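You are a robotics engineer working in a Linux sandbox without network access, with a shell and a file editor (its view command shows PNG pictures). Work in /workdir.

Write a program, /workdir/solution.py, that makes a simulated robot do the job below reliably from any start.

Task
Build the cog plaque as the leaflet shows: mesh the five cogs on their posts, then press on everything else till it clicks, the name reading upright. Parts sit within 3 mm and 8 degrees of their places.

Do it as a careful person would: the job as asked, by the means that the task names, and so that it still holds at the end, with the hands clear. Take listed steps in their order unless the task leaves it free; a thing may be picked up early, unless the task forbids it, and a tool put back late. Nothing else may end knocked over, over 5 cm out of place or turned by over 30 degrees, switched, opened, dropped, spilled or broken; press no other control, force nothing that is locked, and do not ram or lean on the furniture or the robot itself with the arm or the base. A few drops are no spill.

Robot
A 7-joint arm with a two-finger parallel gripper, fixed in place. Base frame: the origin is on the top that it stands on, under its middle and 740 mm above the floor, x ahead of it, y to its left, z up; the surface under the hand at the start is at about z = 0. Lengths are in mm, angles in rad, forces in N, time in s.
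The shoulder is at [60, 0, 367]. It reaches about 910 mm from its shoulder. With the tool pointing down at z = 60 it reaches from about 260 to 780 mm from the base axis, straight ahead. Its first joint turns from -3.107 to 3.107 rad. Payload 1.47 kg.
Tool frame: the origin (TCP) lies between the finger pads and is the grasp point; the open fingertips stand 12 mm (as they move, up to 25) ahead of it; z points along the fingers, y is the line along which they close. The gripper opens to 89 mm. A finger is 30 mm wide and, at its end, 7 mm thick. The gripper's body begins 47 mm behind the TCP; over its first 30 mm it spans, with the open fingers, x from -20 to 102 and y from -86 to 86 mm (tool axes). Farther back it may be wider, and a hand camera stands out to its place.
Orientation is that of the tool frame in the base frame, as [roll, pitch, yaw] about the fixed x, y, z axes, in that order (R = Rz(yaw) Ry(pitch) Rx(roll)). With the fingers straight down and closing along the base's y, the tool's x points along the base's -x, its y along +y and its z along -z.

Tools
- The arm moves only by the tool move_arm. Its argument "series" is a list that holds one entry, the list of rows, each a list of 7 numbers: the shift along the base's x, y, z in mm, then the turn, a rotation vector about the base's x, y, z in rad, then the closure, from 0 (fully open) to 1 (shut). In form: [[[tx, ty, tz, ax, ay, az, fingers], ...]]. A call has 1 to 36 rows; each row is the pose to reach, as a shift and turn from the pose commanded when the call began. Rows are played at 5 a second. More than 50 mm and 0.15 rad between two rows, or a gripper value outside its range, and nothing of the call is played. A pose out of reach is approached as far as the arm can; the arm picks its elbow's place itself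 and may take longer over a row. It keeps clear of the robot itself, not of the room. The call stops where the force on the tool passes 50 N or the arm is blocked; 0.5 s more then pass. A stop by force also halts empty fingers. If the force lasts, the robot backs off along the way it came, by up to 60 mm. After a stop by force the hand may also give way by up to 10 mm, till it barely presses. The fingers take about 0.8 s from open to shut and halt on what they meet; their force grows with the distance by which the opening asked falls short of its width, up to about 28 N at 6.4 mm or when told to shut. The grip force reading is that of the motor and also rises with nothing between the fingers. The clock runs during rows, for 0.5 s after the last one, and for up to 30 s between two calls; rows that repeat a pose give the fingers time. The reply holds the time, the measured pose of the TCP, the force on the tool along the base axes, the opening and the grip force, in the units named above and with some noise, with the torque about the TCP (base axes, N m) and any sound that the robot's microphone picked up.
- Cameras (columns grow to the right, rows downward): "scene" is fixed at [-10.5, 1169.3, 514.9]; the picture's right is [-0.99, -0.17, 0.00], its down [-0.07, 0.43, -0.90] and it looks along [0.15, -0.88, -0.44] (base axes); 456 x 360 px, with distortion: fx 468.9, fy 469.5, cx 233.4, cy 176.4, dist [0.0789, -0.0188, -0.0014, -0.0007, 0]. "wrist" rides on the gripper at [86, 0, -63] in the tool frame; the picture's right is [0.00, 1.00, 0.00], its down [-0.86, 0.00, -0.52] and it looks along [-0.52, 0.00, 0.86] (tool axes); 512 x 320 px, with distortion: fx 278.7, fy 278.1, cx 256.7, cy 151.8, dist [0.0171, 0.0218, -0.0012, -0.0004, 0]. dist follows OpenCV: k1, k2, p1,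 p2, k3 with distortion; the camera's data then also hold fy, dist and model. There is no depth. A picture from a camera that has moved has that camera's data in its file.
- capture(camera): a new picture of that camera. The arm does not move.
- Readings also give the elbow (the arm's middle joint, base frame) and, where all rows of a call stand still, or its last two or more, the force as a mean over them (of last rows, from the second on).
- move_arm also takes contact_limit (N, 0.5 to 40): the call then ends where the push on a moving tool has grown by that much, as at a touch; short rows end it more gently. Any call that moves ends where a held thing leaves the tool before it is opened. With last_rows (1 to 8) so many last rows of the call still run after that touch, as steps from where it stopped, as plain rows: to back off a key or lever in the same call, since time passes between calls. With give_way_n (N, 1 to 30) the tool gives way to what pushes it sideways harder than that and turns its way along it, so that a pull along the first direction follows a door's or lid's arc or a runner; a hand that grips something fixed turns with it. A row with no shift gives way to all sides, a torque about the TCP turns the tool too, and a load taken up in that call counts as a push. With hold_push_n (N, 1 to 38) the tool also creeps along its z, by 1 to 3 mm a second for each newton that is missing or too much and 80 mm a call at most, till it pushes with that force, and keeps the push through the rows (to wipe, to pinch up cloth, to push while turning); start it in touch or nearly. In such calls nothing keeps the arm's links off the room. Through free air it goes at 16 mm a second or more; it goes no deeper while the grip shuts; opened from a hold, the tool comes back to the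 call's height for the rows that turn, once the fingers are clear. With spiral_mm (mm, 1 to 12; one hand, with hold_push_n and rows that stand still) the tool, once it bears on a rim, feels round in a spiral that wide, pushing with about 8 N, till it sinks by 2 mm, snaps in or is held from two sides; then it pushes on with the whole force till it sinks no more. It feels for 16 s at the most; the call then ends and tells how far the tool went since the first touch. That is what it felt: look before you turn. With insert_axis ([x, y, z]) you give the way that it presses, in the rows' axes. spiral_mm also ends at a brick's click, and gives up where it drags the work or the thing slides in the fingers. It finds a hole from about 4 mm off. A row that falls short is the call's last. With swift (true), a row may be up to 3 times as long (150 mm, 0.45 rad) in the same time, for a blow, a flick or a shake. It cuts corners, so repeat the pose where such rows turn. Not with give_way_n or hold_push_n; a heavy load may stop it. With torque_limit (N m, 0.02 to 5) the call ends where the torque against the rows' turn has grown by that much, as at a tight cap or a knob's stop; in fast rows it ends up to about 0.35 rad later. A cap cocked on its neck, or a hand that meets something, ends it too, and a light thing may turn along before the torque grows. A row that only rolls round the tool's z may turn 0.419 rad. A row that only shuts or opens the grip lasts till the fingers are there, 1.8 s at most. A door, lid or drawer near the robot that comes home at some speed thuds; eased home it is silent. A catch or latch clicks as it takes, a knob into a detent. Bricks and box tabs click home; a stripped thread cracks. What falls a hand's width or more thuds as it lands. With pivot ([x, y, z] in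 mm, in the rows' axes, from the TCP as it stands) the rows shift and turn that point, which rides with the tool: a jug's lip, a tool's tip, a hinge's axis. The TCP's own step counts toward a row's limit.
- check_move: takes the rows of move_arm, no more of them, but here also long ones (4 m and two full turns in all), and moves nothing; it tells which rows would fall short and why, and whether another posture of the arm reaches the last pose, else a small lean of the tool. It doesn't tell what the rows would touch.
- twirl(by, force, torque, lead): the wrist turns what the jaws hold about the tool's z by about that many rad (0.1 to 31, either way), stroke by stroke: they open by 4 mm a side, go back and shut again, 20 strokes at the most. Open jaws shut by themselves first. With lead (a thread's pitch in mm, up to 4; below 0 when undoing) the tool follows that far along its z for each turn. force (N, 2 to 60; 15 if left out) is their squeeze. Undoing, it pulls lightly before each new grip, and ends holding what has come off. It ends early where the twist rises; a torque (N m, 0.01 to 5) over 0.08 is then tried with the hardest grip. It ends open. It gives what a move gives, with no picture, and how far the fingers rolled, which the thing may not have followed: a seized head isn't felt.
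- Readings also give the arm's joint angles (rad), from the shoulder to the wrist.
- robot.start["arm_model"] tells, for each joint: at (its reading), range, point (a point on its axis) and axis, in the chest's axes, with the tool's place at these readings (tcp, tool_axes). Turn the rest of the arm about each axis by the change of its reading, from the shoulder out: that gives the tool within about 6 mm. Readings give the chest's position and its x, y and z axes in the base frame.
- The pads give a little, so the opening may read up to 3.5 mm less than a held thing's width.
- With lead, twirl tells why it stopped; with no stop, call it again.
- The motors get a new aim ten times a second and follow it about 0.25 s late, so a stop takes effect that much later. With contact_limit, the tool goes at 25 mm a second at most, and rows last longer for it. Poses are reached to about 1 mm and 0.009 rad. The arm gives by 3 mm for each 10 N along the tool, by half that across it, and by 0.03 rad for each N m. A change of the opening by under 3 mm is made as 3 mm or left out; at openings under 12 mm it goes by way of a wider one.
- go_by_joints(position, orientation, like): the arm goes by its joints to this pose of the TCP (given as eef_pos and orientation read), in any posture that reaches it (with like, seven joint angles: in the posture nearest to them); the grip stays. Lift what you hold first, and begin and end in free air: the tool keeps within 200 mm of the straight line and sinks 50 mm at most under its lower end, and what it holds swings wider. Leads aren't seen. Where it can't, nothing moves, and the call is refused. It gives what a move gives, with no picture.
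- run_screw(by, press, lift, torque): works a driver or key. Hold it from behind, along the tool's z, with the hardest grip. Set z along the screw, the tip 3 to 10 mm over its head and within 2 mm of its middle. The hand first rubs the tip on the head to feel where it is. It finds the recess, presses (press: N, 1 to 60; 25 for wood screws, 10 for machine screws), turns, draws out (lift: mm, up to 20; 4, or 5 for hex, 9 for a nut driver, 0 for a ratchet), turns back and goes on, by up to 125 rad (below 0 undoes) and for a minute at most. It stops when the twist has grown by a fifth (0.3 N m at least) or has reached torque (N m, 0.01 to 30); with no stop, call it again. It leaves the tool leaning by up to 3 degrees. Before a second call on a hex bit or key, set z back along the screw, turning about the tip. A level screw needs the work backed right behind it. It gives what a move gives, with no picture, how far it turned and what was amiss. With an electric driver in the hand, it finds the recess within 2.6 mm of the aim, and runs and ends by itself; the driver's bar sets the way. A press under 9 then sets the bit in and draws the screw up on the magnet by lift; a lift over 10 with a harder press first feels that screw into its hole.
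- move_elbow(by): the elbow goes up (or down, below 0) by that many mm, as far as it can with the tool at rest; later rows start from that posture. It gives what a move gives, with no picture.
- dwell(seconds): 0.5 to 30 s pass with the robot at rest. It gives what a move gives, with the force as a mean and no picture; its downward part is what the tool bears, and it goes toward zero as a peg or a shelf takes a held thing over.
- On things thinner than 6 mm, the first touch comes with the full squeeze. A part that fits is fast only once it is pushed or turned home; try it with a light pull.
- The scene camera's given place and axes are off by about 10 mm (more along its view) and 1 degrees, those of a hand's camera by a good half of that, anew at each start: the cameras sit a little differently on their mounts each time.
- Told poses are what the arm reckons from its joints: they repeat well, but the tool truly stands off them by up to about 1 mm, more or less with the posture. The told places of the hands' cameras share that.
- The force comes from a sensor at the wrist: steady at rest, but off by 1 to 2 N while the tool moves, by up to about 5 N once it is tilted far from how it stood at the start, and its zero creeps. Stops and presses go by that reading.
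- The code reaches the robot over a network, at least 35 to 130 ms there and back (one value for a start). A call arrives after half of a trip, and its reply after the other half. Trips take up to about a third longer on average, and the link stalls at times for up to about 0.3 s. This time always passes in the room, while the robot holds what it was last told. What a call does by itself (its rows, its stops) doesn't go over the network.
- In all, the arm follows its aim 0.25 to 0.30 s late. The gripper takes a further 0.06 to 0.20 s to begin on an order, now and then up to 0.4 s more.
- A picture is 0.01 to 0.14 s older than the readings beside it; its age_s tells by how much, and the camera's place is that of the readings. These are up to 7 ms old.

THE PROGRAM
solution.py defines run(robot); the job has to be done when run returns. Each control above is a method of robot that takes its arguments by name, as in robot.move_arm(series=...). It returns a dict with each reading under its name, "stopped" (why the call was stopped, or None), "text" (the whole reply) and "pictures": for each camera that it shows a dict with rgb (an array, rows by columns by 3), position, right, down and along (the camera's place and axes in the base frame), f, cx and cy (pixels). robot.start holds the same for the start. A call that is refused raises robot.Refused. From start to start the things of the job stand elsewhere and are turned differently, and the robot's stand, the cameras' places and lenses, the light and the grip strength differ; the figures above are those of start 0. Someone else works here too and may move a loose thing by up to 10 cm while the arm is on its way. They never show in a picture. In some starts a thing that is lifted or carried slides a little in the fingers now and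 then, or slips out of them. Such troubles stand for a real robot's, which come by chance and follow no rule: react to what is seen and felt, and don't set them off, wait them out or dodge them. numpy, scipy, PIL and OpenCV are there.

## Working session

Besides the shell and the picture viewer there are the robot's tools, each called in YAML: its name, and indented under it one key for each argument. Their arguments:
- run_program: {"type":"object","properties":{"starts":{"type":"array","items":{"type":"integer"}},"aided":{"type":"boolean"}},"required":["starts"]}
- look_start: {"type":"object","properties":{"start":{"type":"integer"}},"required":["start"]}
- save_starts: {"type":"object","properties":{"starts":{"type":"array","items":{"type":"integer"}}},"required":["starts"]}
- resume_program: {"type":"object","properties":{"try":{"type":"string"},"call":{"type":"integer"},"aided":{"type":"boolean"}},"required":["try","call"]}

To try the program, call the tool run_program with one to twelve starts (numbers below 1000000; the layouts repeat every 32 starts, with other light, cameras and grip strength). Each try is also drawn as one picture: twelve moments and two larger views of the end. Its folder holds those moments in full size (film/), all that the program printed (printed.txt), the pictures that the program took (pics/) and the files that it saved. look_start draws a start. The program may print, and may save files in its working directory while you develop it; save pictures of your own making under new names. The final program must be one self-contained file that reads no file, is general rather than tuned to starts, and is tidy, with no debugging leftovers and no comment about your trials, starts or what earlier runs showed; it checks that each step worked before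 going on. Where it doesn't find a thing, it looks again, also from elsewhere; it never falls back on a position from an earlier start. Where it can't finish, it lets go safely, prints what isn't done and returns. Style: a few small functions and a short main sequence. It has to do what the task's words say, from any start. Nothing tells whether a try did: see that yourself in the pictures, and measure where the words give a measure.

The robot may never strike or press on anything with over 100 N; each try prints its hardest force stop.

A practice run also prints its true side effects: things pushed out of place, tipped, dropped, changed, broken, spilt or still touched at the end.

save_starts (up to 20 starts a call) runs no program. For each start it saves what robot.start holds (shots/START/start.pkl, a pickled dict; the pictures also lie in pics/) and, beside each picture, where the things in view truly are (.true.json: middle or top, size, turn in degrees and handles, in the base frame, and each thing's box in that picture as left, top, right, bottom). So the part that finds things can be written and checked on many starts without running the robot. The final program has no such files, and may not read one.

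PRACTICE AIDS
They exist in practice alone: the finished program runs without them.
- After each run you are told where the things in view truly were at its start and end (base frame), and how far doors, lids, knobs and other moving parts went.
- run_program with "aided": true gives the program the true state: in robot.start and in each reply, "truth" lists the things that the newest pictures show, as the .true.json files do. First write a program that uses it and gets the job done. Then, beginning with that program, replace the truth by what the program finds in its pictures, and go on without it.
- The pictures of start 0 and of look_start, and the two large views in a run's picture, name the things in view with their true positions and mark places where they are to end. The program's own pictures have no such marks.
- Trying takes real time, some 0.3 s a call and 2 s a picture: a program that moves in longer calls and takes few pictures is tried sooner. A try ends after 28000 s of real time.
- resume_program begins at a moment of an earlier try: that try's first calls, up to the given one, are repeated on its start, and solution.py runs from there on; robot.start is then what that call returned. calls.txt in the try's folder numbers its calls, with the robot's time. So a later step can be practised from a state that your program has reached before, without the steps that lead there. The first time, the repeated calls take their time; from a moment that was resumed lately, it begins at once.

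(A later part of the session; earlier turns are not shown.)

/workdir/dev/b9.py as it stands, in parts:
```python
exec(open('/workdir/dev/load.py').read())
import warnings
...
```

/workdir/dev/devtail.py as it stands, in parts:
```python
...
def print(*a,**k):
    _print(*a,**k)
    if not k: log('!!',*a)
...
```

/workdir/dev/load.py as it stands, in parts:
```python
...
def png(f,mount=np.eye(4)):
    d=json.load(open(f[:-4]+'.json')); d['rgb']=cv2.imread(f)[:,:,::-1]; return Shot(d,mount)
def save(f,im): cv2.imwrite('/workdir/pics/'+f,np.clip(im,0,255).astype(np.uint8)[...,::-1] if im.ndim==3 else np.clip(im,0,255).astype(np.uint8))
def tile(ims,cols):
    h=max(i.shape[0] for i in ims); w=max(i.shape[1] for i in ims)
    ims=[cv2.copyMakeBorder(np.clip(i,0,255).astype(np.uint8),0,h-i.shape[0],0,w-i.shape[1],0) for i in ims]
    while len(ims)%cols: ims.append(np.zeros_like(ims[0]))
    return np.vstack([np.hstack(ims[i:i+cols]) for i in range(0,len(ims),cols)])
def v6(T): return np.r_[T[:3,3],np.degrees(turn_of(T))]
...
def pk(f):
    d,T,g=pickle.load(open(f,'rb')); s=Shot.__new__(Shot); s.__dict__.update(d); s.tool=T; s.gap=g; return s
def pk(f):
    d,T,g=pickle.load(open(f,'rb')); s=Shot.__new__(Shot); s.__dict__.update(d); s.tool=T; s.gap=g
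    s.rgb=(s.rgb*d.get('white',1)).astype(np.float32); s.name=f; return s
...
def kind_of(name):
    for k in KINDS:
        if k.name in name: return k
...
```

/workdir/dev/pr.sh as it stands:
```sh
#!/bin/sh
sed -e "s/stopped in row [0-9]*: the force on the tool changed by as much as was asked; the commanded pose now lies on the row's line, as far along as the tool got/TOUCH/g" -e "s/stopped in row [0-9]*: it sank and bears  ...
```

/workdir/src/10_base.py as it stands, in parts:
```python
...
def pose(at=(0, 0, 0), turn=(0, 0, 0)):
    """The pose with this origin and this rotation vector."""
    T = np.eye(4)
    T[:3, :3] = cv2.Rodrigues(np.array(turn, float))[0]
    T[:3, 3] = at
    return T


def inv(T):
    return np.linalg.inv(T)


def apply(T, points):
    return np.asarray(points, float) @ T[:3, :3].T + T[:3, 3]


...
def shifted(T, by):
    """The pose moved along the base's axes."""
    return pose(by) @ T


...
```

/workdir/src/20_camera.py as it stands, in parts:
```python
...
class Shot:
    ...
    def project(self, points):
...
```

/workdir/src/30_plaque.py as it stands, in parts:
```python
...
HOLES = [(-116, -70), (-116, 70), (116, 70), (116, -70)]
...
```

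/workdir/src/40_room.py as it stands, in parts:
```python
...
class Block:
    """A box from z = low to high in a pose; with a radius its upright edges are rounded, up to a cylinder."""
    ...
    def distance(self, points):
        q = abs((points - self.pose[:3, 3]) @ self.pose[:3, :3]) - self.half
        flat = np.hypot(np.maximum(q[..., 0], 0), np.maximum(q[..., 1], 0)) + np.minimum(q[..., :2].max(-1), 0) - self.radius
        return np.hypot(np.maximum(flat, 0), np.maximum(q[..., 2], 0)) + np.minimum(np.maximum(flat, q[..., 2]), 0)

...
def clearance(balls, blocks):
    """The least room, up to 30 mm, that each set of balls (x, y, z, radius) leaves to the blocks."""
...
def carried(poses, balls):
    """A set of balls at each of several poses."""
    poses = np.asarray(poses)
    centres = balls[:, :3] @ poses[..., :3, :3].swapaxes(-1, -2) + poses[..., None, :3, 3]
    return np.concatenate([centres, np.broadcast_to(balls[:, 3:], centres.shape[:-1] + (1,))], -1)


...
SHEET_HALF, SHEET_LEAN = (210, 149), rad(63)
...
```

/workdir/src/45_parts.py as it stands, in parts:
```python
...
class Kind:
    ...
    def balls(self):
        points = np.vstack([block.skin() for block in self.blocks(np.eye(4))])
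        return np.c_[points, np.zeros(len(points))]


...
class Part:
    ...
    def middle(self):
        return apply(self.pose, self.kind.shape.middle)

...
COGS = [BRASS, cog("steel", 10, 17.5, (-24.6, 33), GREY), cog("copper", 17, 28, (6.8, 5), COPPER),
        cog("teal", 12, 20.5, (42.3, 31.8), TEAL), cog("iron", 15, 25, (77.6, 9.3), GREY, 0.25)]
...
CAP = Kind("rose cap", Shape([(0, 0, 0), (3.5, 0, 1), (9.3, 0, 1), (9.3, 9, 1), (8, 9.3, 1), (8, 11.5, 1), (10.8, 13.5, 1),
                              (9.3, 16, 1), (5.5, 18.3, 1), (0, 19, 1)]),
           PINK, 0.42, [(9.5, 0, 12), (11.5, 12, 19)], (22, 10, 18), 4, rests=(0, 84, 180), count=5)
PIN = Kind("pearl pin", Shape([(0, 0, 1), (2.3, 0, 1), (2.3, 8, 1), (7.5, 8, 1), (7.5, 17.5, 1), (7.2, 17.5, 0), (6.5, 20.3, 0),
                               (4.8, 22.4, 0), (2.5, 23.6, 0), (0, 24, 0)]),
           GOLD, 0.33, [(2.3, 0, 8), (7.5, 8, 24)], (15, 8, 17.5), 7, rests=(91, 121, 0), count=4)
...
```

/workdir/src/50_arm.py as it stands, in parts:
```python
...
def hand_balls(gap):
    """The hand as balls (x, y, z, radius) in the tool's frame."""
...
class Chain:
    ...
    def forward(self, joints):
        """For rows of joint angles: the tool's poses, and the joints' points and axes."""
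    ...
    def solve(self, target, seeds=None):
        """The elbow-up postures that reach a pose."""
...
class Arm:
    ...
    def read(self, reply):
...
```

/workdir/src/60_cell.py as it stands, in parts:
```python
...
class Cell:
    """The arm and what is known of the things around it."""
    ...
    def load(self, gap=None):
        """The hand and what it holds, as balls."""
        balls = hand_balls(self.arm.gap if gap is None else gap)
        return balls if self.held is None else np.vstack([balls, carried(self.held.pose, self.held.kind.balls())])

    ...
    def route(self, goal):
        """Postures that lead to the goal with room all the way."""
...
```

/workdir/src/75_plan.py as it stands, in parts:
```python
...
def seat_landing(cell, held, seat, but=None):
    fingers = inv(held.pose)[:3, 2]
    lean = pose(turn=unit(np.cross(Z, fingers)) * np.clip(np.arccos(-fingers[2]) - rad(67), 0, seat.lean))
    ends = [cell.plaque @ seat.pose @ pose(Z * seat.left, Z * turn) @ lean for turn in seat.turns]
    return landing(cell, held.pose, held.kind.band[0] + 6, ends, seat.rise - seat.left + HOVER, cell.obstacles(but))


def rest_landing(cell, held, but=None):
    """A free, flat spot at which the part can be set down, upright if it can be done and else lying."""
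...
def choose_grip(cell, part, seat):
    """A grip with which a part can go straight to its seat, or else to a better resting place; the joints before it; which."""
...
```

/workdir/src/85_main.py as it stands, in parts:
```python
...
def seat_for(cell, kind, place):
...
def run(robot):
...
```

```bash
cd /workdir; d=$(ls -d runs/* | tail -1); sh dev/pr.sh $d/log.txt | cut -c1-230
```

```text
bearings 36.1 [ 0.9 -5.8 -2.9 0.5 -0.1 -0.8] [279.9 275.2 19.5 0. 0. -89.9] True
survey 59.1 []
== brass cog (-67.5, 8.5) 59.1
examine 18 [np.float64(0.51), np.float64(0.51)] tilt 1
at [349.5 475.3 13.9] tilt 0 yaw -90.0 pitch 0 [-0. 0. 32.7] 28 True
last look 20 0.53 [-0.2 -0.2 0.1]
short 0.5 shut t 109.6 [349.8 475.9 38.7] F [-0. -0. 0.5] gap 15.5 27.8 
in hand 21 0.47 [-0.4 1. -0. ] [-0.1 0. 0.3] [ -0.9 -0. 33.1 21.2 178.6 0. ]
marks [0.6 0.7 0.4 0.6 0.4 0.5 0.6 0.6 0.6 0.6]
engage beside 1.0 above -0.6 [ 0.7 -0.6 -24.6 0. 0.3 -0.3] t 120.5 [286.9 343.2 56.7] F [-0.5 -0.5 2. ] gap 15.2 27.9 ['went: [-0.5, -0.4, -23.5]', 'SANK']
after 22 0.46 [ 0.1 -0. -0.1 0.1 0. 1.8]
== steel cog (-24.6, 33) 123.3
examine 23 [np.float64(0.51), np.float64(0.36)] tilt 1
at [274.1 560. 14. ] tilt 0 yaw 5.2 pitch 0 [ 0. 0. 32.7] 28 True
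last look 25 0.34 [0.2 0.2 0. ]
short -0.4 shut t 137.2 [274.1 560.2 37.5] F [-0.4 0. 0.4] gap 15.5 27.9 
in hand 26 0.38 [ 1.1 1.3 -0.1] [-0. 1.3 -0.5] [ -0.3 -0. 32. 95.5 152.2 0.3]
marks [0.8 0.5 0.3 0.3 0.3 0.4 0.4 0.4 0.1 0.4]
engage beside 2.5 above -1.7 [ 0.6 -2.4 -25.7 0.8 -0. -0.3] t 153.2 [309.8 298.2 55.5] F [-0.2 -0.1 3.5] gap 14.9 28.0 ['went: [-1.3, -1.8, -0.2]', 'SANK']
after 27 0.35 [ -0.5 -0.4 0. -0. 0. -10.4]
== copper cog (6.8, 5) 155.7
examine 28 [np.float64(0.38), np.float64(0.54)] tilt 1
at [334.4 631. 13.6] tilt 1 yaw 7.1 pitch 0 [ 0. -0. 32.7] 28 True
last look 30 0.57 [-0. -0.1 0.1]
short -0.1 shut t 170.2 [334.9 630.3 38.1] F [0.2 0.4 0.6] gap 16.1 28.5 
in hand 31 0.56 [-0.6 1.1 -0.1] [-0. 0.9 0.1] [ -0.1 -0. 32.9 -177.1 32.3 -0.1]
marks [0.4 0.3]
engage beside 0.5 above -0.5 [ 0.2 0.5 -24.5 -0.6 -0.7 0.2] t 190.3 [284.1 270. 56.4] F [-0.2 0.3 3.5] gap 16.1 28.0 ['went: [-1.0, -0.1, 0.0]', 'SANK']
after 32 0.5 [ 0.4 0.3 0.1 0.1 0. -0.2]
== teal cog (42.3, 31.8) 193.4
examine 33 [np.float64(0.48), np.float64(0.5)] tilt 2
at [257.4 465. 14. ] tilt 0 yaw 9.1 pitch 0 [-0. 0. 32.7] 28 True
last look 35 0.5 [ 0.2 -0.1 0.1]
short 0.2 shut t 207.2 [256.7 464.2 38.5] F [0.3 0.6 0.8] gap 15.5 27.9 
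in hand 36 0.53 [0.5 1.3 0. ] [ 0. -0.4 1. ] [ -0.2 0. 32.9 68.2 166.6 0. ]
marks [0.7 0.3 0.3 0.2 0.3 0.4]
engage beside 0.6 above -0.9 [ -0.4 -0.4 -24.9 0.2 -0.1 0.4] t 221.6 [310.2 231.7 56.9] F [-1. 0.2 3.4] gap 14.9 27.7 ['went: [-0.2, -0.5, -0.1]', 'SANK']
after 37 0.54 [-1. 0.1 -0.1 0. -0. 4.9]
== iron cog (77.6, 9.3) 224.4
examine 38 [np.float64(0.43), np.float64(0.41)] tilt 1
at [232.2 640.1 13.9] tilt 1 yaw 8.3 pitch 0 [ 0. 0. 32.7] 28 True
last look 40 0.36 [ 0.1 -0.2 0. ]
short 0.8 shut t 239.5 [232.5 640.4 38.7] F [-0.1 0.3 0.4] gap 15.5 28.0 
in hand 41 0.36 [ 0.5 1.1 -0.1] [ 0.1 0.5 -0.4] [ 0.2 0. 33.3 83.9 159.2 0. ]
marks [0.3 0.5 0.4]
engage beside 1.1 above -1.3 [ 0.1 -1.1 -25.3 0. 0.2 -0.2] t 253.2 [287.4 197.2 56.7] F [-0.6 0.1 2.1] gap 15.5 27.8 ['went: [-0.9, -0.6, -23.3]', 'SANK']
after 42 0.36 [-0.7 0. -0.1 -0. -0. -0.7]
== crank knob (-67.5, 8.5) 255.8
crank 43 [ 0.1 -0.5 -0.3 0.1 -0.1 6. ]
examine 45 [np.float64(0.88), np.float64(0.83)] tilt 88
at [342.2 26.6 12. ] tilt 90 yaw -145.3 pitch 84 [-34.8 0. 23.8] 25 True
last look 47 0.55 [ 0.5 1.1 -0.1]
short 0.2 shut t 281.4 [330.1 42.4 32.1] F [-0.9 -0.9 2.9] gap 12.7 28.0 
in hand 48 0.40 [ 0.8 -1. 0.4] [0. 2.4 0. ] [ -35. 0. 24. -133.5 0.8 -120. ]
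marks [0.3 0.4 0.5 0.5 0.3 0.2 0.2 0.3]
engage beside 1.0 above -1.9 [ 1. -0. -8.9 -0.1 -0.5 -0. ] t 299.0 [285.1 336.6 66.5] F [-0.5 -1.5 2.7] gap 12.7 28.2 ['went: [0.1, -0.3, -5.9]', 'heard: snap', 'SANK']
== rose cap (-67.5, 8.5) 301.5
examine 49 [np.float64(0.71), np.float64(0.48)] tilt 11
at [166.5 297.4 15. ] tilt 0 yaw -11.7 pitch 0 [-0. 0. 29.] 34 True
last look 51 0.45 [-0.6 -0. 0.1]
short 0.4 shut t 323.1 [166.3 298. 34.9] F [-0.1 -0.1 1. ] gap 22.3 28.2 
in hand 52 0.43 [0.7 1. 0.1] [ 0.3 -0.7 0.3] [ -0.1 0. 29.3 14.3 179. 0.1]
marks [0.2 0.5 0.3 0.5 0.3 0.3 0.4 0.5 0.2]
engage beside 1.5 above -1.7 [ 1.4 -0.5 -8.7 -0.1 0.5 0. ] t 339.2 [286.9 340.3 69.7] F [-0.4 -0.6 4.9] gap 22.3 27.6 ['went: [0.0, -1.4, -5.6]', 'heard: snap', 'SANK']
== rose cap (-24.6, 33) 342.4
examine 53 [np.float64(0.6), np.float64(0.47)] tilt 14
at [120.7 518.5 8.6] tilt 18 yaw -6.8 pitch -15 [ 8.6 0. 31.1] 34 True
last look 55 0.33 [-0.3 0.1 -0. ]
short 0.5 shut t 357.1 [112.5 519.8 30.7] F [-0.2 0. 0.9] gap 22.9 27.6 
in hand 56 0.35 [-1.6 0.8 0.1] [-0.2 -0.2 0.7] [ 9.3 -0. 31.7 178.3 -1.8 -23.3]
marks [0.4 0.3 0.1 0.1 0.1 0.4 0.6 0.5 0.2]
engage beside 2.8 above 2.1 [ 2.6 1. -4.9 -0.6 -0.4 -0.1] t 370.3 [310. 301.3 75.2] F [-0.1 0.9 4.7] gap 22.9 27.9 ['went: [-1.9, 1.7, -6.0]', 'SANK']
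push 12 t 371.6 [310.3 301.4 74.3] F [-1.9 -2.2 10. ] gap 22.9 27.9 
push 18 t 372.9 [311. 300.6 73.1] F [-1.9 -5.2 15.8] gap 22.9 28.3 
push 24 t 374.1 [311.2 300.2 72.7] F [-2.9 -7.9 23.1] gap 22.9 28.0 ['heard: snap']
== rose cap (6.8, 5) 377.5
examine 57 [np.float64(0.6), np.float64(0.44)] tilt 5
at [405.7 184.3 14.7] tilt 6 yaw -6.8 pitch 15 [-8.6 -0. 31.1] 34 True
last look 59 0.63 [-0.1 -0.2 -0. ]
short 0.1 shut t 399.1 [404.4 181.4 37.4] F [-0.4 0.3 0.7] gap 21.1 28.1 
!! the move was refused: it found no way there; nothing moved; trying again
in hand 60 0.52 [0.7 0.4 0.1] [-0.3 -0.4 -0.3] [ -8.8 0. 31.2 -54.7 156.2 -7.3]
== rose cap (6.8, 5) 412.6
examine 61 [np.float64(0.5), np.float64(0.55)] tilt 11
at [ 85.3 394.2 8.9] tilt 0 yaw 1.1 pitch 0 [ 0. -0. 29.] 34 True
last look 63 0.54 [ 0.4 0. -0.1]
short -0.1 shut t 427.9 [ 86.2 394.3 28.2] F [-0.5 0.6 0.7] gap 20.8 28.2 
in hand 64 0.38 [ 0.6 -0.1 0. ] [ 0. -0.2 -0.2] [ -0.4 -0. 28.9 169.8 59.7 0.1]
marks [0.4 0.3]
engage beside 1.9 above 0.2 [-0.6 1.8 -6.8 0.2 0. 0.2] t 439.8 [284.1 269.8 71. ] F [-1.2 1.6 4.5] gap 20.8 27.7 ['went: [-1.5, 1.3, -5.5]', 'SANK']
push 12 t 441.1 [283.8 270. 69.9] F [-2. -1.2 9.3] gap 20.8 28.2 ['heard: snap']
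== rose cap (42.3, 31.8) 444.6
examine 65 [np.float64(0.54), np.float64(0.54)] tilt 86
at [430.4 34.2 9.8] tilt 84 yaw -13.1 pitch 69 [-1.1 0. 27.1] 28 False
last look 67 0.59 [ 0.6 -0.1 -0.1]
short 0.3 shut t 465.2 [429.6 27.6 33.7] F [0.4 0. 0.7] gap 22.9 27.7 
?? t 470.6 [389.4 372. 203.4] gap 22.9 the force on the tool passed its limit at 61 N (the readings are from after the stop)
!! the move was stopped: the force on the tool passed its limit at 61 N (the readings are from after the stop)
?? t 471.9 [372.6 433.2 183.1] gap 22.9 the force on the tool passed its limit at 68 N (the readings are from after the stop)
?? t 474.3 [372.8 434.1 184.5] gap 27.9 None ['heard: thud']
== rose cap (42.3, 31.8) 475.7
?? t 477.4 [389.9 442.9 184.5] gap 30.4 the force on the tool passed its limit at 56 N (the readings are from after the stop)
?? t 478.8 [400.5 438.3 178.2] gap 32.5 the force on the tool passed its limit at 50 N (the readings are from after the stop)
examine 79 [np.float64(0.66), np.float64(0.58)] tilt 6
at [ 42.9 457.2 9.1] tilt 0 yaw 5.4 pitch 0 [ 0. -0. 29.] 34 True
last look 81 0.44 [-1.8 -2.6 0.1]
short 1.4 shut t 547.1 [ 41.7 455.6 30.5] F [-0.3 -1.2 5.3] gap 22.0 28.1 ['stops so far: 4, the hardest at 68 N']
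in hand 82 0.46 [-1.1 0.8 0.2] [ 0.1 -1.4 0.2] [ -1.1 0. 30.8 -171.8 -53.6 0. ]
marks []
plaque again [ -17.6 -110.7 0.1 0. 0. 15. ]
in hand 85 0.53 [-0.1 -0.5 0.2] [-0.1 -1.7 0. ] [ -2. 0.8 30.1 171.4 53.1 2. ]
marks [1. 0.4 0.8 0.4 0.6 0.5 0.4 0.3 0.2 0.5]
engage beside 5.2 above -5.6 [ -4.6 -2.5 -12.6 0. 0.2 -0.1] t 574.1 [206.3 259.8 66.1] F [-0.5 -0.1 4.8] gap 22.0 27.9 ['went: [-4.9, -0.3, -7.3]', 'heard: snap', 'stops so far: 4, the hardest at 68 N', 'SANK']
?? t 575.8 [206.3 259.5 92.8] gap 22.0 None ['heard: pop']
in hand 86 0.43 [-1. 1.5 0.1] [ 0.1 -1.3 -0.1] [ -2.2 0.2 30.2 170.9 53. 4.6]
marks [1.5 1.7 1.2 1.3 1.5 0.6 1.2 1.1]
plaque again [ 0.3 -0.1 0.4 0. 0. -0.4]
in hand 88 0.49 [-0.2 -1.1 0.2] [-0. -1.5 -0.2] [ -2.9 1.7 29.6 170.4 53. 6.4]
marks [0.4 0.9 0.8 0.7 0.7 0.7 0.7]
engage beside 5.2 above -5.3 [ -4.3 -2.9 -12.3 -0.2 0.2 0.2] t 596.6 [205.8 259.1 65.9] F [-0.9 -1.1 4.7] gap 22.0 27.6 ['went: [-4.4, -0.3, -7.2]', 'heard: snap', 'stops so far: 4, the hardest at 68 N', 'SANK']
?? t 598.3 [205.7 259.2 92.5] gap 22.0 None ['heard: pop']
!! the rose cap does not find its place; trying again
in hand 89 0.49 [-0.8 0.9 0.1] [-0. -0.6 -0.2] [ -3.2 0.6 29.6 169.8 53.2 8.5]
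== rose cap (42.3, 31.8) 607.9
examine 90 [np.float64(0.52), np.float64(0.59)] tilt 8
at [-73.6 457.3 8.9] tilt 0 yaw -15.2 pitch -15 [ 8.6 -0. 31.1] 34 True
last look 92 0.48 [-0.1 -0.2 -0.2]
short 0.7 shut t 629.5 [-73.6 457.7 32. ] F [-0.4 -0.1 0.5] gap 21.1 28.4 ['stops so far: 4, the hardest at 68 N']
!! the move was refused: it found no way there; nothing moved; trying again
== rose cap (42.3, 31.8) 642.0
examine 93 [np.float64(0.54), np.float64(0.49)] tilt 2
at [ 3.7 606.1 9. ] tilt 0 yaw -0.3 pitch 0 [-0. 0. 29.] 34 True
last look 95 0.48 [2.2 1.5 0.1]
short 1.0 shut t 659.7 [ 7. 608.2 30.5] F [-0.1 -0.9 3.6] gap 22.3 28.1 ['stops so far: 4, the hardest at 68 N']
in hand 96 0.51 [-0.8 1.8 -0.1] [ 0.2 0.9 -0.4] [ 1.3 -0. 30.9 58.8 -170. -0.1]
marks [1.5 1.7 1.2 1.4 1.5 1. 1.1 1.3]
plaque again [ 0.1 -0.7 0.1 0. 0. -0.3]
in hand 98 0.43 [-0.6 -0.4 0. ] [ 0. -0.4 0.1] [ 0.9 1.8 30.2 59.1 -169. -0.2]
marks [0.5 0.4 0.4 0.7 0.6 0.4]
engage beside 4.3 above -3.6 [ 4.2 0.9 -10.6 0.1 0. 0.3] t 686.1 [206.8 254.7 67.6] F [-0.6 -0.4 4.2] gap 22.3 27.7 ['went: [-1.9, -4.7, -5.7]', 'stops so far: 4, the hardest at 68 N', 'SANK']
push 12 t 687.4 [207. 254.3 66.2] F [-1.1 -3.3 9.1] gap 22.3 27.3 ['heard: snap', 'stops so far: 4, the hardest at 68 N']
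== rose cap (77.6, 9.3) 690.6
examine 99 [np.float64(0.69), np.float64(0.49)] tilt 10
at [201.4 499.7 15. ] tilt 0 yaw 9.4 pitch 0 [-0. 0. 29.] 34 True
last look 101 0.49 [-0.1 -0.6 0.1]
short -0.7 shut t 705.8 [201. 499. 34.3] F [-0.6 -0.1 0.9] gap 22.3 27.6 ['stops so far: 4, the hardest at 68 N']
in hand 102 0.43 [1. 0.5 0.1] [ 0. -1. 0.] [ -0.2 0. 28.8 -36.5 -176.2 0. ]
marks [0.3 0.5 0.4 0.5 0.6 0.6]
engage beside 1.9 above -1.3 [ 1.2 -1.5 -8.3 1.1 0.7 -0.4] t 721.0 [193.7 217.2 69.8] F [-0.9 -0.5 4.1] gap 22.3 28.2 ['went: [-1.4, -1.2, -1.1]', 'heard: snap', 'stops so far: 4, the hardest at 68 N', 'SANK']
== pearl pin (-116, -70) 723.5
examine 103 [np.float64(0.48), np.float64(0.6)] tilt 90
at [ 405.5 -122.6 7. ] tilt 91 yaw 23.2 pitch 121 [-19.9 0. 12.6] 27 False
last look 105 0.54 [-0.2 -0.4 -0.1]
short 0.9 shut t 743.0 [ 406.5 -124.1 28.9] F [ 0.3 -0.2 0.3] gap 14.9 27.5 ['stops so far: 4, the hardest at 68 N']
in hand 106 0.52 [0.5 1.1 0.1] [0.2 0.5 0. ] [-19.9 -0. 13.7 87.2 2.6 154.1]
== pearl pin (-116, -70) 758.6
examine 107 [np.float64(0.59), np.float64(0.5)] tilt 90
at [202.5 496.1 13. ] tilt 91 yaw -1.8 pitch 84 [-24.7 -0. 22. ] 27 True
last look 109 0.45 [ 0. 0.5 -0.1]
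short 0.0 shut t 776.6 [199.9 511.9 32.1] F [-0. -0.2 0.6] gap 14.9 27.7 ['stops so far: 4, the hardest at 68 N']
in hand 110 0.54 [-1.4 -1.6 -0. ] [-0.1 -0.5 -0.1] [-25. -0. 22.2 130.8 6.4 117.9]
marks [0.8 0.6 0.9 0.5]
engage beside 2.2 above 1.1 [-0.6 1.3 -7.1 0.7 -0.9 1.3] t 789.9 [ 82.9 397.4 43.1] F [ 1.7 -1.7 2.7] gap 14.9 27.7 ['went: [2.1, 0.4, -7.1]', 'stops so far: 4, the hardest at 68 N', 'SANK']
before press 111 0.57 [ 0.8 1.3 -0.9 4.4 -2.4 -0. ]
touch -0.7 t 803.6 [ 72.2 387.1 59.6] F [-0.2 0. 1.3] gap 0.0 23.0 ['stops so far: 4, the hardest at 68 N', "TOUCH"]
push 8 t 804.9 [ 72.4 388.6 58.7] F [-0.3 -1.1 6. ] gap 0.0 22.0 ['stops so far: 4, the hardest at 68 N']
push 14 t 806.2 [ 72.1 387.6 58.1] F [-0.5 -3.9 13.6] gap 0.0 23.1 ['heard: snap', 'stops so far: 4, the hardest at 68 N']
== pearl pin (-116, 70) 807.4
examine 112 [np.float64(0.45), np.float64(0.47)] tilt 90
at [ 447.2 -164.8 7. ] tilt 91 yaw -64.9 pitch 84 [-24.7 -0. 22. ] 27 True
last look 114 0.49 [-1.2 -0.1 -0.1]
short 0.1 shut t 832.4 [ 431.8 -162.7 26.5] F [-0.4 0.7 0.5] gap 14.9 27.7 ['stops so far: 4, the hardest at 68 N']
in hand 115 0.53 [ 0.7 -0.6 0.1] [-0. 0.7 0. ] [ -23.8 0. 22.5 -133. 1.9 -119.6]
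marks [1.4 1.7 1.8]
plaque again [ 0.4 -0.3 -0.3 0. 0. -0.2]
in hand 117 0.53 [0. 0.3 0. ] [-0. 0.3 -0. ] [ -23.4 -0.6 23.1 -133.7 1.9 -118.8]
marks [1. 1.1 1. ]
engage beside 1.2 above 0.9 [ 0.2 0.1 -7.2 1.5 -1.2 0. ] t 863.3 [191.8 425.1 41.5] F [-1.7 0.1 4.8] gap 14.9 27.7 ['went: [-0.8, -0.6, -0.9]', 'stops so far: 4, the hardest at 68 N', 'SANK']
before press 118 0.6 [ 0.6 -1.6 -0.8 -4.7 0.2 -0. ]
touch -0.9 t 875.5 [207.4 421.2 59.4] F [-0.5 -0.2 1. ] gap 0.0 22.5 ['stops so far: 4, the hardest at 68 N', "TOUCH"]
push 8 t 876.8 [208. 422. 58.9] F [-1.1 -1.4 6.2] gap 0.0 21.8 ['stops so far: 4, the hardest at 68 N']
push 14 t 878.1 [207.5 422. 57.7] F [-2.2 -3.8 13.1] gap 0.0 21.5 ['heard: snap', 'stops so far: 4, the hardest at 68 N']
== pearl pin (116, 70) 879.6
examine 119 [np.float64(0.45), np.float64(0.5)] tilt 89
at [ 237.2 -135.4 7. ] tilt 91 yaw -116.0 pitch 84 [-24.7 -0. 22. ] 21 True
last look 121 0.39 [-0.3 0.9 -0.1]
short 0.4 shut t 902.7 [ 234.2 -120. 26.5] F [-0.2 -0.1 0.2] gap 14.9 28.0 ['stops so far: 4, the hardest at 68 N']
!! the move was refused: it found no way there; nothing moved; trying again
in hand 122 0.47 [-0.5 1.6 -0.1] [ 0.1 -0.9 0.1] [ -24.3 -0. 22.4 -133.2 0.9 -120.3]
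== pearl pin (116, 70) 922.9
examine 123 [np.float64(0.57), np.float64(0.42)] tilt 90
at [272.4 49.5 13. ] tilt 91 yaw 23.5 pitch 84 [-24.7 0. 22. ] 27 True
last look 125 0.42 [-0.3 -0.8 -0.1]
short 0.4 shut t 940.6 [268.8 33.4 32.5] F [-0.7 0.1 1. ] gap 14.9 27.6 ['stops so far: 4, the hardest at 68 N']
!! the move was refused: it found no way there; nothing moved; trying again
in hand 126 0.48 [-0.7 1.4 -0. ] [-0. -0.5 0.2] [ -25.1 -0. 22.5 -133. 1.8 -119.7]
== pearl pin (116, 70) 952.9
examine 127 [np.float64(0.58), np.float64(0.48)] tilt 87
!! the pearl pin cannot be gripped; trying again
== pearl pin (116, 70) 958.2
examine 129 [np.float64(0.56), np.float64(0.5)] tilt 91
at [199.4 494.6 13. ] tilt 91 yaw -21.7 pitch 84 [-24.7 -0. 22. ] 27 True
last look 131 0.44 [-0.1 1.5 -0.1]
short -0.1 shut t 975.2 [202.9 510.9 32.1] F [-0.2 -0.1 0.2] gap 14.9 27.9 ['stops so far: 4, the hardest at 68 N']
!! the move was refused: it found no way there; nothing moved; trying again
in hand 132 0.38 [-0.9 0.9 -0.1] [ 0.1 -0.9 -0. ] [-24.8 -0. 22.1 129. 10.2 116.3]
== pearl pin (116, 70) 993.4
examine 133 [np.float64(0.54), np.float64(0.48)] tilt 89
!! the pearl pin cannot be gripped; trying again
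== pearl pin (116, 70) 997.7
examine 135 [np.float64(0.57), np.float64(0.5)] tilt 90
at [199.4 493. 13. ] tilt 91 yaw -148.6 pitch 84 [-24.7 -0. 22. ] 27 True
last look 137 0.45 [-0.2 1.8 -0.1]
short -0.3 shut t 1014.0 [202.9 509.4 32.1] F [-0.4 -0. 0.6] gap 14.9 27.6 ['stops so far: 4, the hardest at 68 N']
!! the move was refused: it found no way there; nothing moved; trying again
in hand 138 0.43 [-0.6 1.2 -0.1] [ 0.1 -1. 0.1] [ -24.7 -0. 22. -133. 1.2 -120.2]
== pearl pin (116, 70) 1032.1
examine 139 [np.float64(0.54), np.float64(0.5)] tilt 89
!! the pearl pin cannot be gripped; trying again
== pearl pin (116, 70) 1036.5
examine 141 [np.float64(0.53), np.float64(0.54)] tilt 90
at [199.1 493.7 13. ] tilt 91 yaw -103.8 pitch 84 [-24.7 -0. 22. ] 27 True
last look 143 0.43 [ 0.4 1.6 -0.1]
short -0.2 shut t 1053.6 [203.9 509.3 32.1] F [-0.8 -0.3 0.3] gap 14.9 27.8 ['stops so far: 4, the hardest at 68 N']
!! the move was refused: it found no way there; nothing moved; trying again
in hand 144 0.48 [-0.7 2.1 -0.1] [ 0. -1. 0.] [-24.2 -0. 22. 133.7 0. 120.5]
!! Stopped: the pearl pin could not be fitted. Not fitted: pearl pin, pearl pin, dial, name plate.
final 145 1078.0 clicks 10
```

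View /workdir/runs/013_start0/film.png

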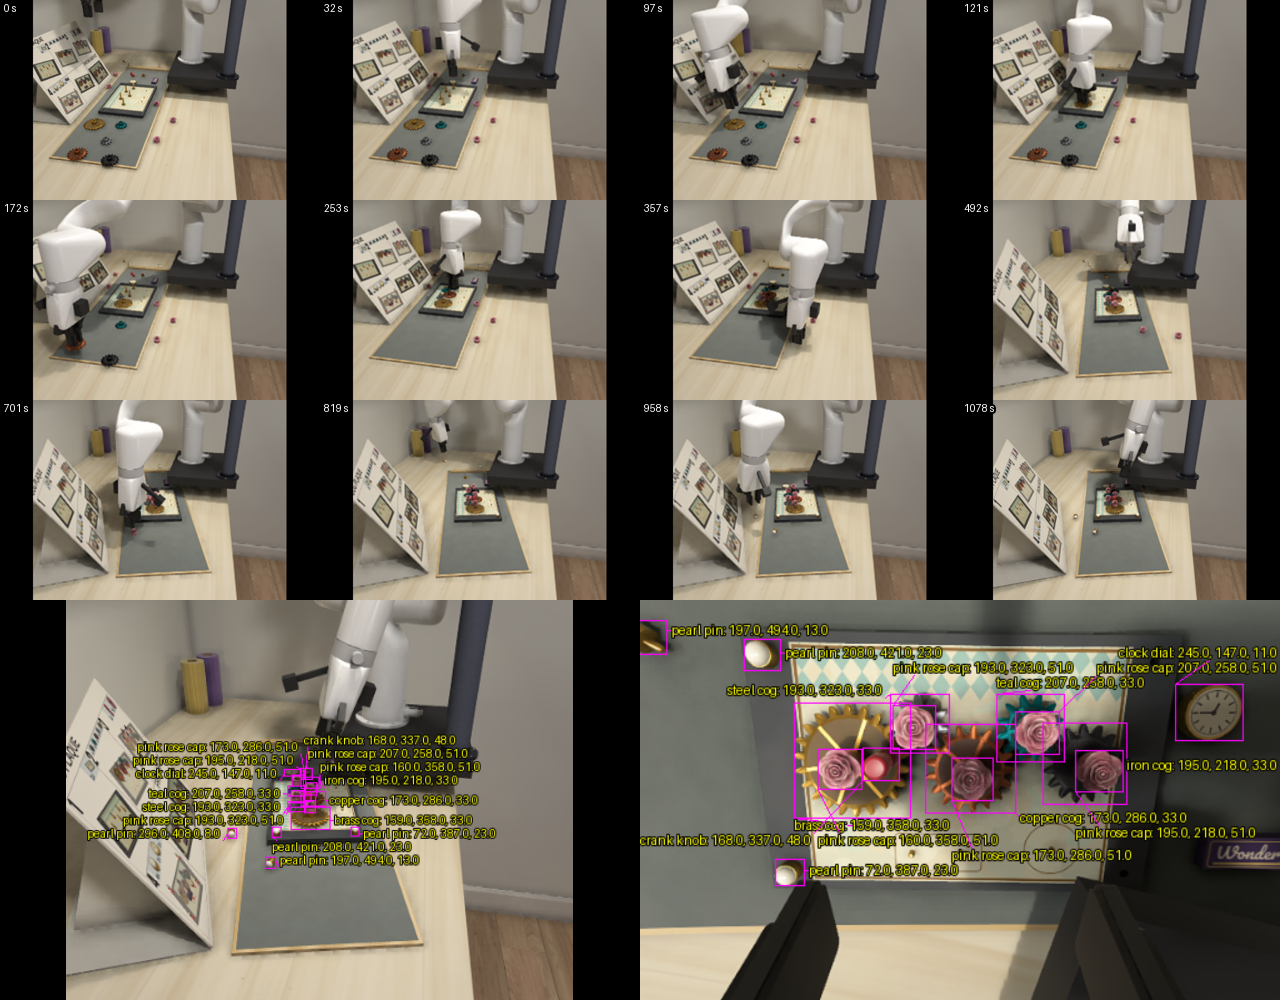

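```bash
cd /workdir && d=runs/013_start0; awk '$2>=455 && $2<=500' $d/calls.txt | cut -c1-200; cat > /tmp/v8.py <<'E'
exec(open('/workdir/dev/load.py').read())
ims=[]
for n in (67,68,69,70,71,72,77,79,82):
    s=pk(f'runs/013_start0/p{n:03d}.pk'); im=np.clip(s.rgb,0,255).astype(np.uint8).copy(); im[s.hidden>0]//=2; cv2.putText(im,f'{n} {s.t}',(5,15),0,.5,(255,255,0)); ims.append(im); print(n,s.t,s.joints,s.tool[:3,3])
print(v6(inv(s.mat)@s.sheet))
save('v8.png',tile(ims,3))
E
python3 /tmp/v8.py
```

```text
274 457.4 s go_by_joints
275 459.0 s go_by_joints
276 459.2 s capture
277 460.5 s move_arm
278 461.4 s move_arm
279 462.9 s move_arm
280 464.2 s move_arm
281 465.2 s move_arm
282 466.5 s move_arm
283 468.7 s go_by_joints
284 470.6 s go_by_joints
285 471.9 s go_by_joints
286 473.0 s move_arm
287 474.3 s move_arm
288 475.7 s move_arm
289 477.4 s go_by_joints
290 478.8 s go_by_joints
291 481.2 s go_by_joints
292 481.3 s capture
293 484.0 s go_by_joints
294 484.2 s capture
295 486.4 s move_arm
296 488.5 s go_by_joints
297 490.4 s go_by_joints
298 492.4 s go_by_joints
299 492.5 s capture
300 494.6 s go_by_joints
301 496.9 s go_by_joints
302 499.3 s go_by_joints
303 499.4 s capture
67 459.0 [-0.07  0.43  0.01  2.33  0.39  0.69 -0.38] [437.1  19.1  67.1]
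68 481.2 [ 1.01  0.44  0.    2.32  0.85  0.09 -1.04] [360.5 402.3 101.3]
69 484.0 [ 1.42  0.35  0.03  2.5   0.96 -0.08 -0.8 ] [189.5 429.1 101.1]
70 492.4 [ 0.47 -0.26  0.01  3.03 -1.94 -0.57  0.71] [125.1 239.8 191.7]
71 499.3 [ 1.44  0.08  0.07  2.51  1.37  0.14 -1.61] [124.3 460.3 191.1]
72 500.9 [ 1.19  0.36  0.    2.11  1.    0.36 -1.5 ] [264.1 540.1 191. ]
77 509.3 [-0.5  -0.02 -0.29  2.49  0.16  1.2  -2.94] [ 271.  -163.7  191.3]
79 534.5 [ 1.6   0.29  0.05  2.68  0.18 -0.17 -0.15] [ 45.7 420.1  99. ]
82 551.9 [ 0.73  0.16  0.02  2.7  -0.02  0.28 -0.01] [312.5 234.1  93.4]
[  0.   222.64 132.76  63.     0.    -0.  ]
```

View /workdir/pics/v8.png

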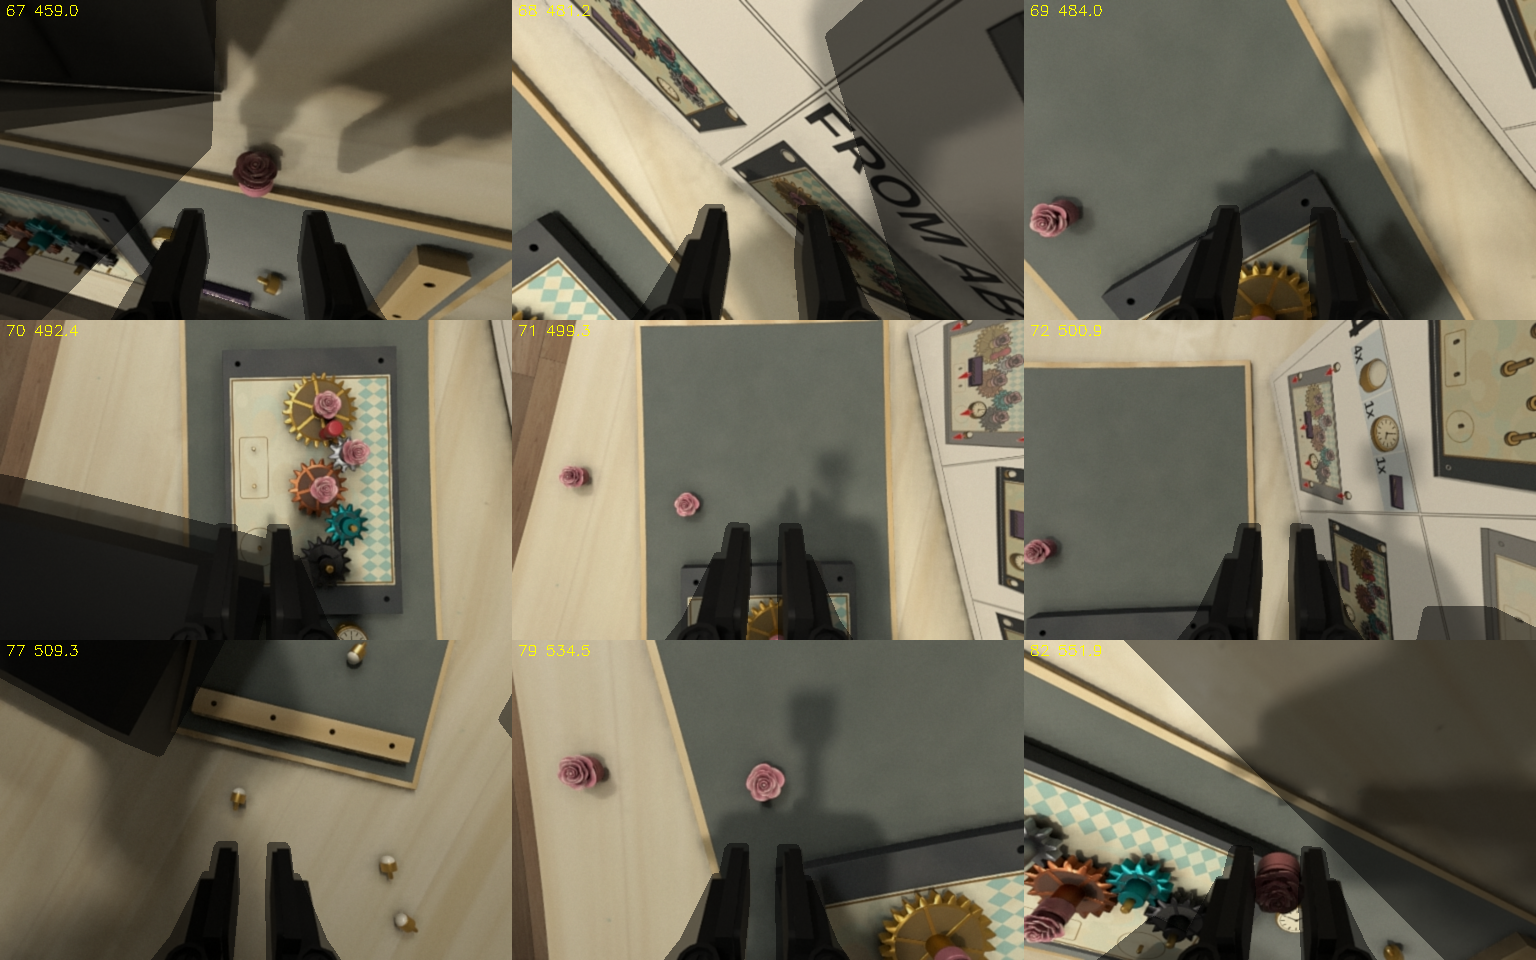

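```bash
cd /workdir && cat >> dev/load.py <<'E'
class _R: pass
def cell_at(run,n):
    s=pk(f'/workdir/runs/{run}/p{n:03d}.pk'); r=_R(); r.start=pickle.load(open(f'/workdir/shots/{int(run.split("start")[1])%32}/start.pkl','rb')); r.start.setdefault('stopped',None); r.start.setdefault('text','')
    c=Cell(r); c.plaque,c.mat,c.sheet=s.plaque,s.mat,s.sheet; dec=lambda e:Part(kind_of(e[0]),e[1],e[2])
    c.loose=[dec(e) for e in s.loose]; c.fitted=[dec(e) for e in s.fitted]; c.held=s.held and dec(s.held)
    c.arm.joints,c.arm.pose,c.arm.gap=s.joints,s.tool,s.gap; return c,s
def show_route(c,goal):
    start=c.arm.joints; ch=c.arm.chain; print('start',start,ch.forward(start)[0][0][:3,3])
    for stop in c.route(goal):
        count=int(abs(stop-start)[:6].max()/1.3)+1
        for q in np.linspace(start,stop,count+1)[1:]: print('   ',q,ch.forward(q)[0][0][:3,3],ch.forward(q)[0][0][:3,2])
        start=stop
E
cat > /tmp/r1.py <<'E'
exec(open('/workdir/dev/load.py').read())
c,s=cell_at('013_start0',67)
part=[p for p in c.loose if p.kind is CAP and p.middle[0]>420][0]
seat=seat_for(c,CAP,COGS[3].post)
grip,j,direct=choose_grip(c,part,seat); print(grip.key,direct)
T=shifted(part.pose@grip.pose,Z*35); c.arm.joints=c.arm.chain.solve(T,s.joints)[0]; c.arm.gap=22.9
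c.loose.remove(part); c.held=Part(CAP,inv(grip.pose))
end,goal=rest_landing(c,c.held); show_route(c,goal)
print(c.arm.chain.limits)
for n,name in ((59,'cap3'),(121,'pin'),(131,'pin')):
    c,s=cell_at('013_start0',n); k=CAP if n==59 else PIN
    part=min([p for p in c.loose if p.kind is k],key=lambda p:np.linalg.norm(p.middle-s.tool[:3,3]))
    seat=seat_for(c,k,COGS[2].post if n==59 else HOLES[2])
    grip,j,direct=choose_grip(c,part,seat); print(n,grip.key,direct)
    T=shifted(part.pose@grip.pose,Z*35); c.arm.joints=c.arm.chain.solve(T,s.joints)[0]; c.arm.gap=k.band[0]
    c.loose.remove(part); c.held=Part(k,inv(grip.pose))
    end,goal=seat_landing(c,c.held,seat); show_route(c,goal)
E
python3 /tmp/r1.py; awk '$2>=398 && $2<=413' runs/013_start0/calls.txt
```

```text
(np.float64(1.2043341780528836), np.float64(-1.405795965520762)) False
start [-0.04  0.41  0.01  2.36  0.41  0.68 -0.38] [428.62  27.92  68.79]
    [-0.06  0.26  0.01  1.88  0.26  1.28 -0.14] [528.3   35.47 268.78] [-0.24  0.26 -0.93]
    [ 1.13  0.54  0.    1.87 -0.    1.1   0.  ] [258.68 421.01 131.65] [-0.15 -0.32 -0.93]
    [ 1.13  0.8   0.    1.61 -0.    1.1   0.  ] [280.01 466.24  71.65] [-0.15 -0.32 -0.93]
[[-2.99 -1.96 -2.99  0.01 -2.99 -1.6  -2.99]
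 [ 2.99  2.    2.99  3.1   2.99  3.05  2.99]]
59 (np.float64(0.2617993877991494), np.float64(-4.003716019043599)) True
start [ 0.52  0.39 -0.04  2.38  0.1   0.55  2.96] [404.29 182.05  72.31]
    [ 0.87 -0.08  0.    2.89 -0.05  0.06  0.06] [285.13 268.58 144.7 ] [ 0.17  0.2  -0.97]
    [ 0.89  0.17  0.    2.87  0.06 -0.16 -0.02] [285.13 268.59  94.7 ] [ 0.17  0.2  -0.97]
121 (np.float64(1.4660765716752369), np.float64(-2.1805325419689083)) True
start [-0.83  0.17 -0.04  2.89 -1.99  0.05 -0.69] [ 233.61 -120.65   61.05]
    [-0.49  0.04 -0.03  2.88 -0.77  0.42 -1.34] [ 263.97 -144.1    85.88] [-0.22 -0.2  -0.95]
    [-0.16 -0.09 -0.01  2.87  0.46  0.8  -1.98] [260.53  21.01 118.68] [-0.3   0.38 -0.88]
    [ 0.18 -0.22  0.    2.87  1.69  1.17 -2.63] [337.19 249.13 263.5 ] [ 0.11  0.95 -0.29]
    [-0.17  0.71  0.    2.73  1.61  1.27  2.83] [262.84 182.26  63.5 ] [ 0.11  0.95 -0.29]
131 (np.float64(1.4660765716752369), np.float64(-2.1805325419689083)) True
start [ 1.27  0.69  0.03  1.86 -0.03  0.72  0.01] [203.47 509.18  67.09]
    [ 0.73  0.23  0.01  2.36  0.83  0.95 -1.31] [263.5  341.38 157.09] [-0.53  0.34 -0.78]
    [ 0.18 -0.22  0.    2.87  1.69  1.17 -2.63] [337.13 249.15 263.5 ] [ 0.12  0.95 -0.29]
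    [-0.17  0.71  0.    2.73  1.62  1.27  2.83] [262.79 182.26  63.5 ] [ 0.12  0.95 -0.29]
237 399.1 s move_arm
238 400.4 s move_arm
239 404.7 s go_by_joints
240 406.1 s go_by_joints
241 406.3 s capture
242 407.5 s move_arm
243 410.0 s move_arm
244 411.1 s move_arm
245 412.6 s move_arm
```

```bash
cd /workdir && cat > /tmp/r2.py <<'E'
exec(open('/workdir/dev/load.py').read())
c,s=cell_at('013_start0',67); ch=c.arm.chain
a,b=np.array([-0.06,0.26,0.01,1.88,0.26,1.28,-0.14]),np.array([1.13,0.54,0,1.87,0,1.1,0])
blk=Block(c.sheet,SHEET_HALF,-120,0)
for q in np.linspace(a,b,12):
    T=ch.forward(q)[0][0]; hb=carried(T,hand_balls(23)); d=blk.distance(hb[:,:3])-hb[:,3]; k=d.argmin()
    print(T[:3,3],apply(inv(c.mat),T[:3,3]),round(d[k]),hand_balls(23)[k],apply(inv(c.sheet),hb[k,:3]),clearance(ch.balls(q),[blk]))
s=png('start0/pics/000_scene.png'); im=s.rgb.copy(); im=cv2.resize(im,None,fx=2,fy=2)
P=apply(c.sheet,[[-210,-149,0],[210,-149,0],[210,149,0],[-210,149,0]]); cv2.polylines(im,[(s.project(P)*2).astype(np.int32)],True,(255,0,0))
P=apply(c.mat,[[-380,-130,6],[380,-130,6],[380,130,6],[-380,130,6]]); cv2.polylines(im,[(s.project(P)*2).astype(np.int32)],True,(255,0,0))
save('r2.png',im)
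E
python3 /tmp/r2.py; cat dev/e2.py dev/e3.py | head -60
```

```text
[527.92  31.93 265.45] [243.79 247.45 266.  ] 22 [ 14.   -17.5   24.02   1.  ] [220.44 114.8   20.95] [30.]
[523.21  76.45 252.85] [199.26 242.84 253.39] 15 [14.   17.5  24.02  1.  ] [209.71  93.11  16.38] [30.]
[514.07 120.41 240.31] [155.28 233.79 240.86] 13 [ 90.   5. -69.  23.] [152.81 184.54 -38.08] [30.]
[500.55 163.35 227.85] [112.3  220.37 228.39] -6 [ 90.   5. -69.  23.] [ 97.47 166.3  -31.51] [30.]
[482.77 204.83 215.45] [ 70.79 202.68 216.  ] -27 [ 90.  -5. -69.  23.] [ 34.45 145.37 -16.  ] [30.]
[460.89 244.4  203.13] [ 31.17 180.9  203.67] -26 [ 90.   5. -69.  23.] [ -7.93 122.32  -3.13] [30.]
[435.13 281.63 190.87] [ -6.12 155.21 191.42] -5 [ 90.   5. -69.  23.] [-56.79  96.76  18.31] [30.]
[405.72 316.14 178.69] [-40.69 125.89 179.23] 21 [ 90.   5. -69.  23.] [-102.31   68.99   44.26] [30.]
[372.97 347.54 166.58] [-72.17  93.21 167.12] 51 [ 90.   5. -69.  23.] [-143.97   39.18   74.37] [30.]
[337.21 375.49 154.54] [-100.21   57.51  155.08] 85 [ 90.   5. -69.  23.] [-181.25    7.51  108.28] [30.]
[298.8  399.7  142.57] [-124.5    19.15  143.11] 123 [ 90.   5. -69.  23.] [-213.71  -25.8   145.55] [30.]
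[258.15 419.89 130.66] [-144.78  -21.45  131.21] 165 [ 90.   5. -69.  23.] [-240.94  -60.5   185.72] [30.]
def run(robot):
    a=Arm(robot)
    sc=robot.start['pictures']['scene']
    R=down(np.pi/2)
    a.go([400,-100,300],down(np.pi/2)); 
    c=sc['position']+sc['along']*420
    h=np.arctan2(sc['along'][1],sc['along'][0])%(2*np.pi)
    print(c,h)
    p=c+[0,0,-90]
    a.go(p,down(h),grip=0); a.say(); a.shot('s0','scene')
    a.go(p,grip=0.83); a.shot('s1','scene')
    a.go(p,down(h-np.pi/2)); a.say(); a.shot('s2','scene')
    a.go(p+[0,0,-80]); a.shot('s3','scene')
    a.go([400,20,150],down(np.pi/2)); a.go([400,20,150],down(0.3));  a.go([400,20,150],down(0.05));print(a.rep['text'])
    def probe(tag,R,z0):
        a.go([380,20,90],R)
        a.go([380,20,z0],R)
        a.go([380,20,-15],R,contact_limit=2,step=5)
        r=robot.dwell(seconds=0.5); a.take(r); a.say(tag); print('   ',r['joint angles'],r['orientation'])
        a.go([380,20,90],R)
    for g in (0,0.4,0.6,0.73,0.83,1):
        a.go([380,20,90],down(0.05),grip=g)
        probe(f'grip {g}',down(0.05),32)
    a.go([380,20,90],down(0.05),grip=0.83)
    for t in (-35,-30,-25,-20,-10,10,20,30,45,60,70,75,80,85):
        probe(f'tilt {t}',tilt(down(0.05),np.radians(t)),45)
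        if t in(-30,75): a.shot(f't{t}','scene')
def run(robot):
    a=Arm(robot); k=Kin(robot.start)
    c=np.array([279,275,18.]); i=0
    for h,t,d in [(0,0,240),(0,25,220),(60,0,240),(90,20,230),(90,0,200),(135,0,240),(180,0,240),(180,30,220),(180,15,190),(225,0,240),(270,0,240),(270,25,220),(300,0,220),(330,10,200)]:
        R=tilt(down(np.radians(h)),np.radians(t))
        if jump(a,k,view(c,R,d),R):
            a.go(a.p,hold=1); a.shot(f'c{i}'); i+=1
    print(a.rep['text'])
    R=tilt(down(np.radians(200)),0.5)
    for n,t in dict(w0=[300,-50,0],w1=[250,100,0],w2=[300,550,0]).items():
        if jump(a,k,view(t,R,330),R): a.shot(n)
    R=down(np.radians(160))
    for n,t in dict(v0=[219,75,10],v1=[260,-70,10],v2=[360,-70,10]).items():
        if jump(a,k,view(t,R,200),R): a.shot(n)
    R=down(np.radians(150))
    for n,t in dict(steel=[274,560,10],copper=[334,631,10],iron=[232,640,10]).items():
        if jump(a,k,view(t,R,180),R): a.shot(n)
```

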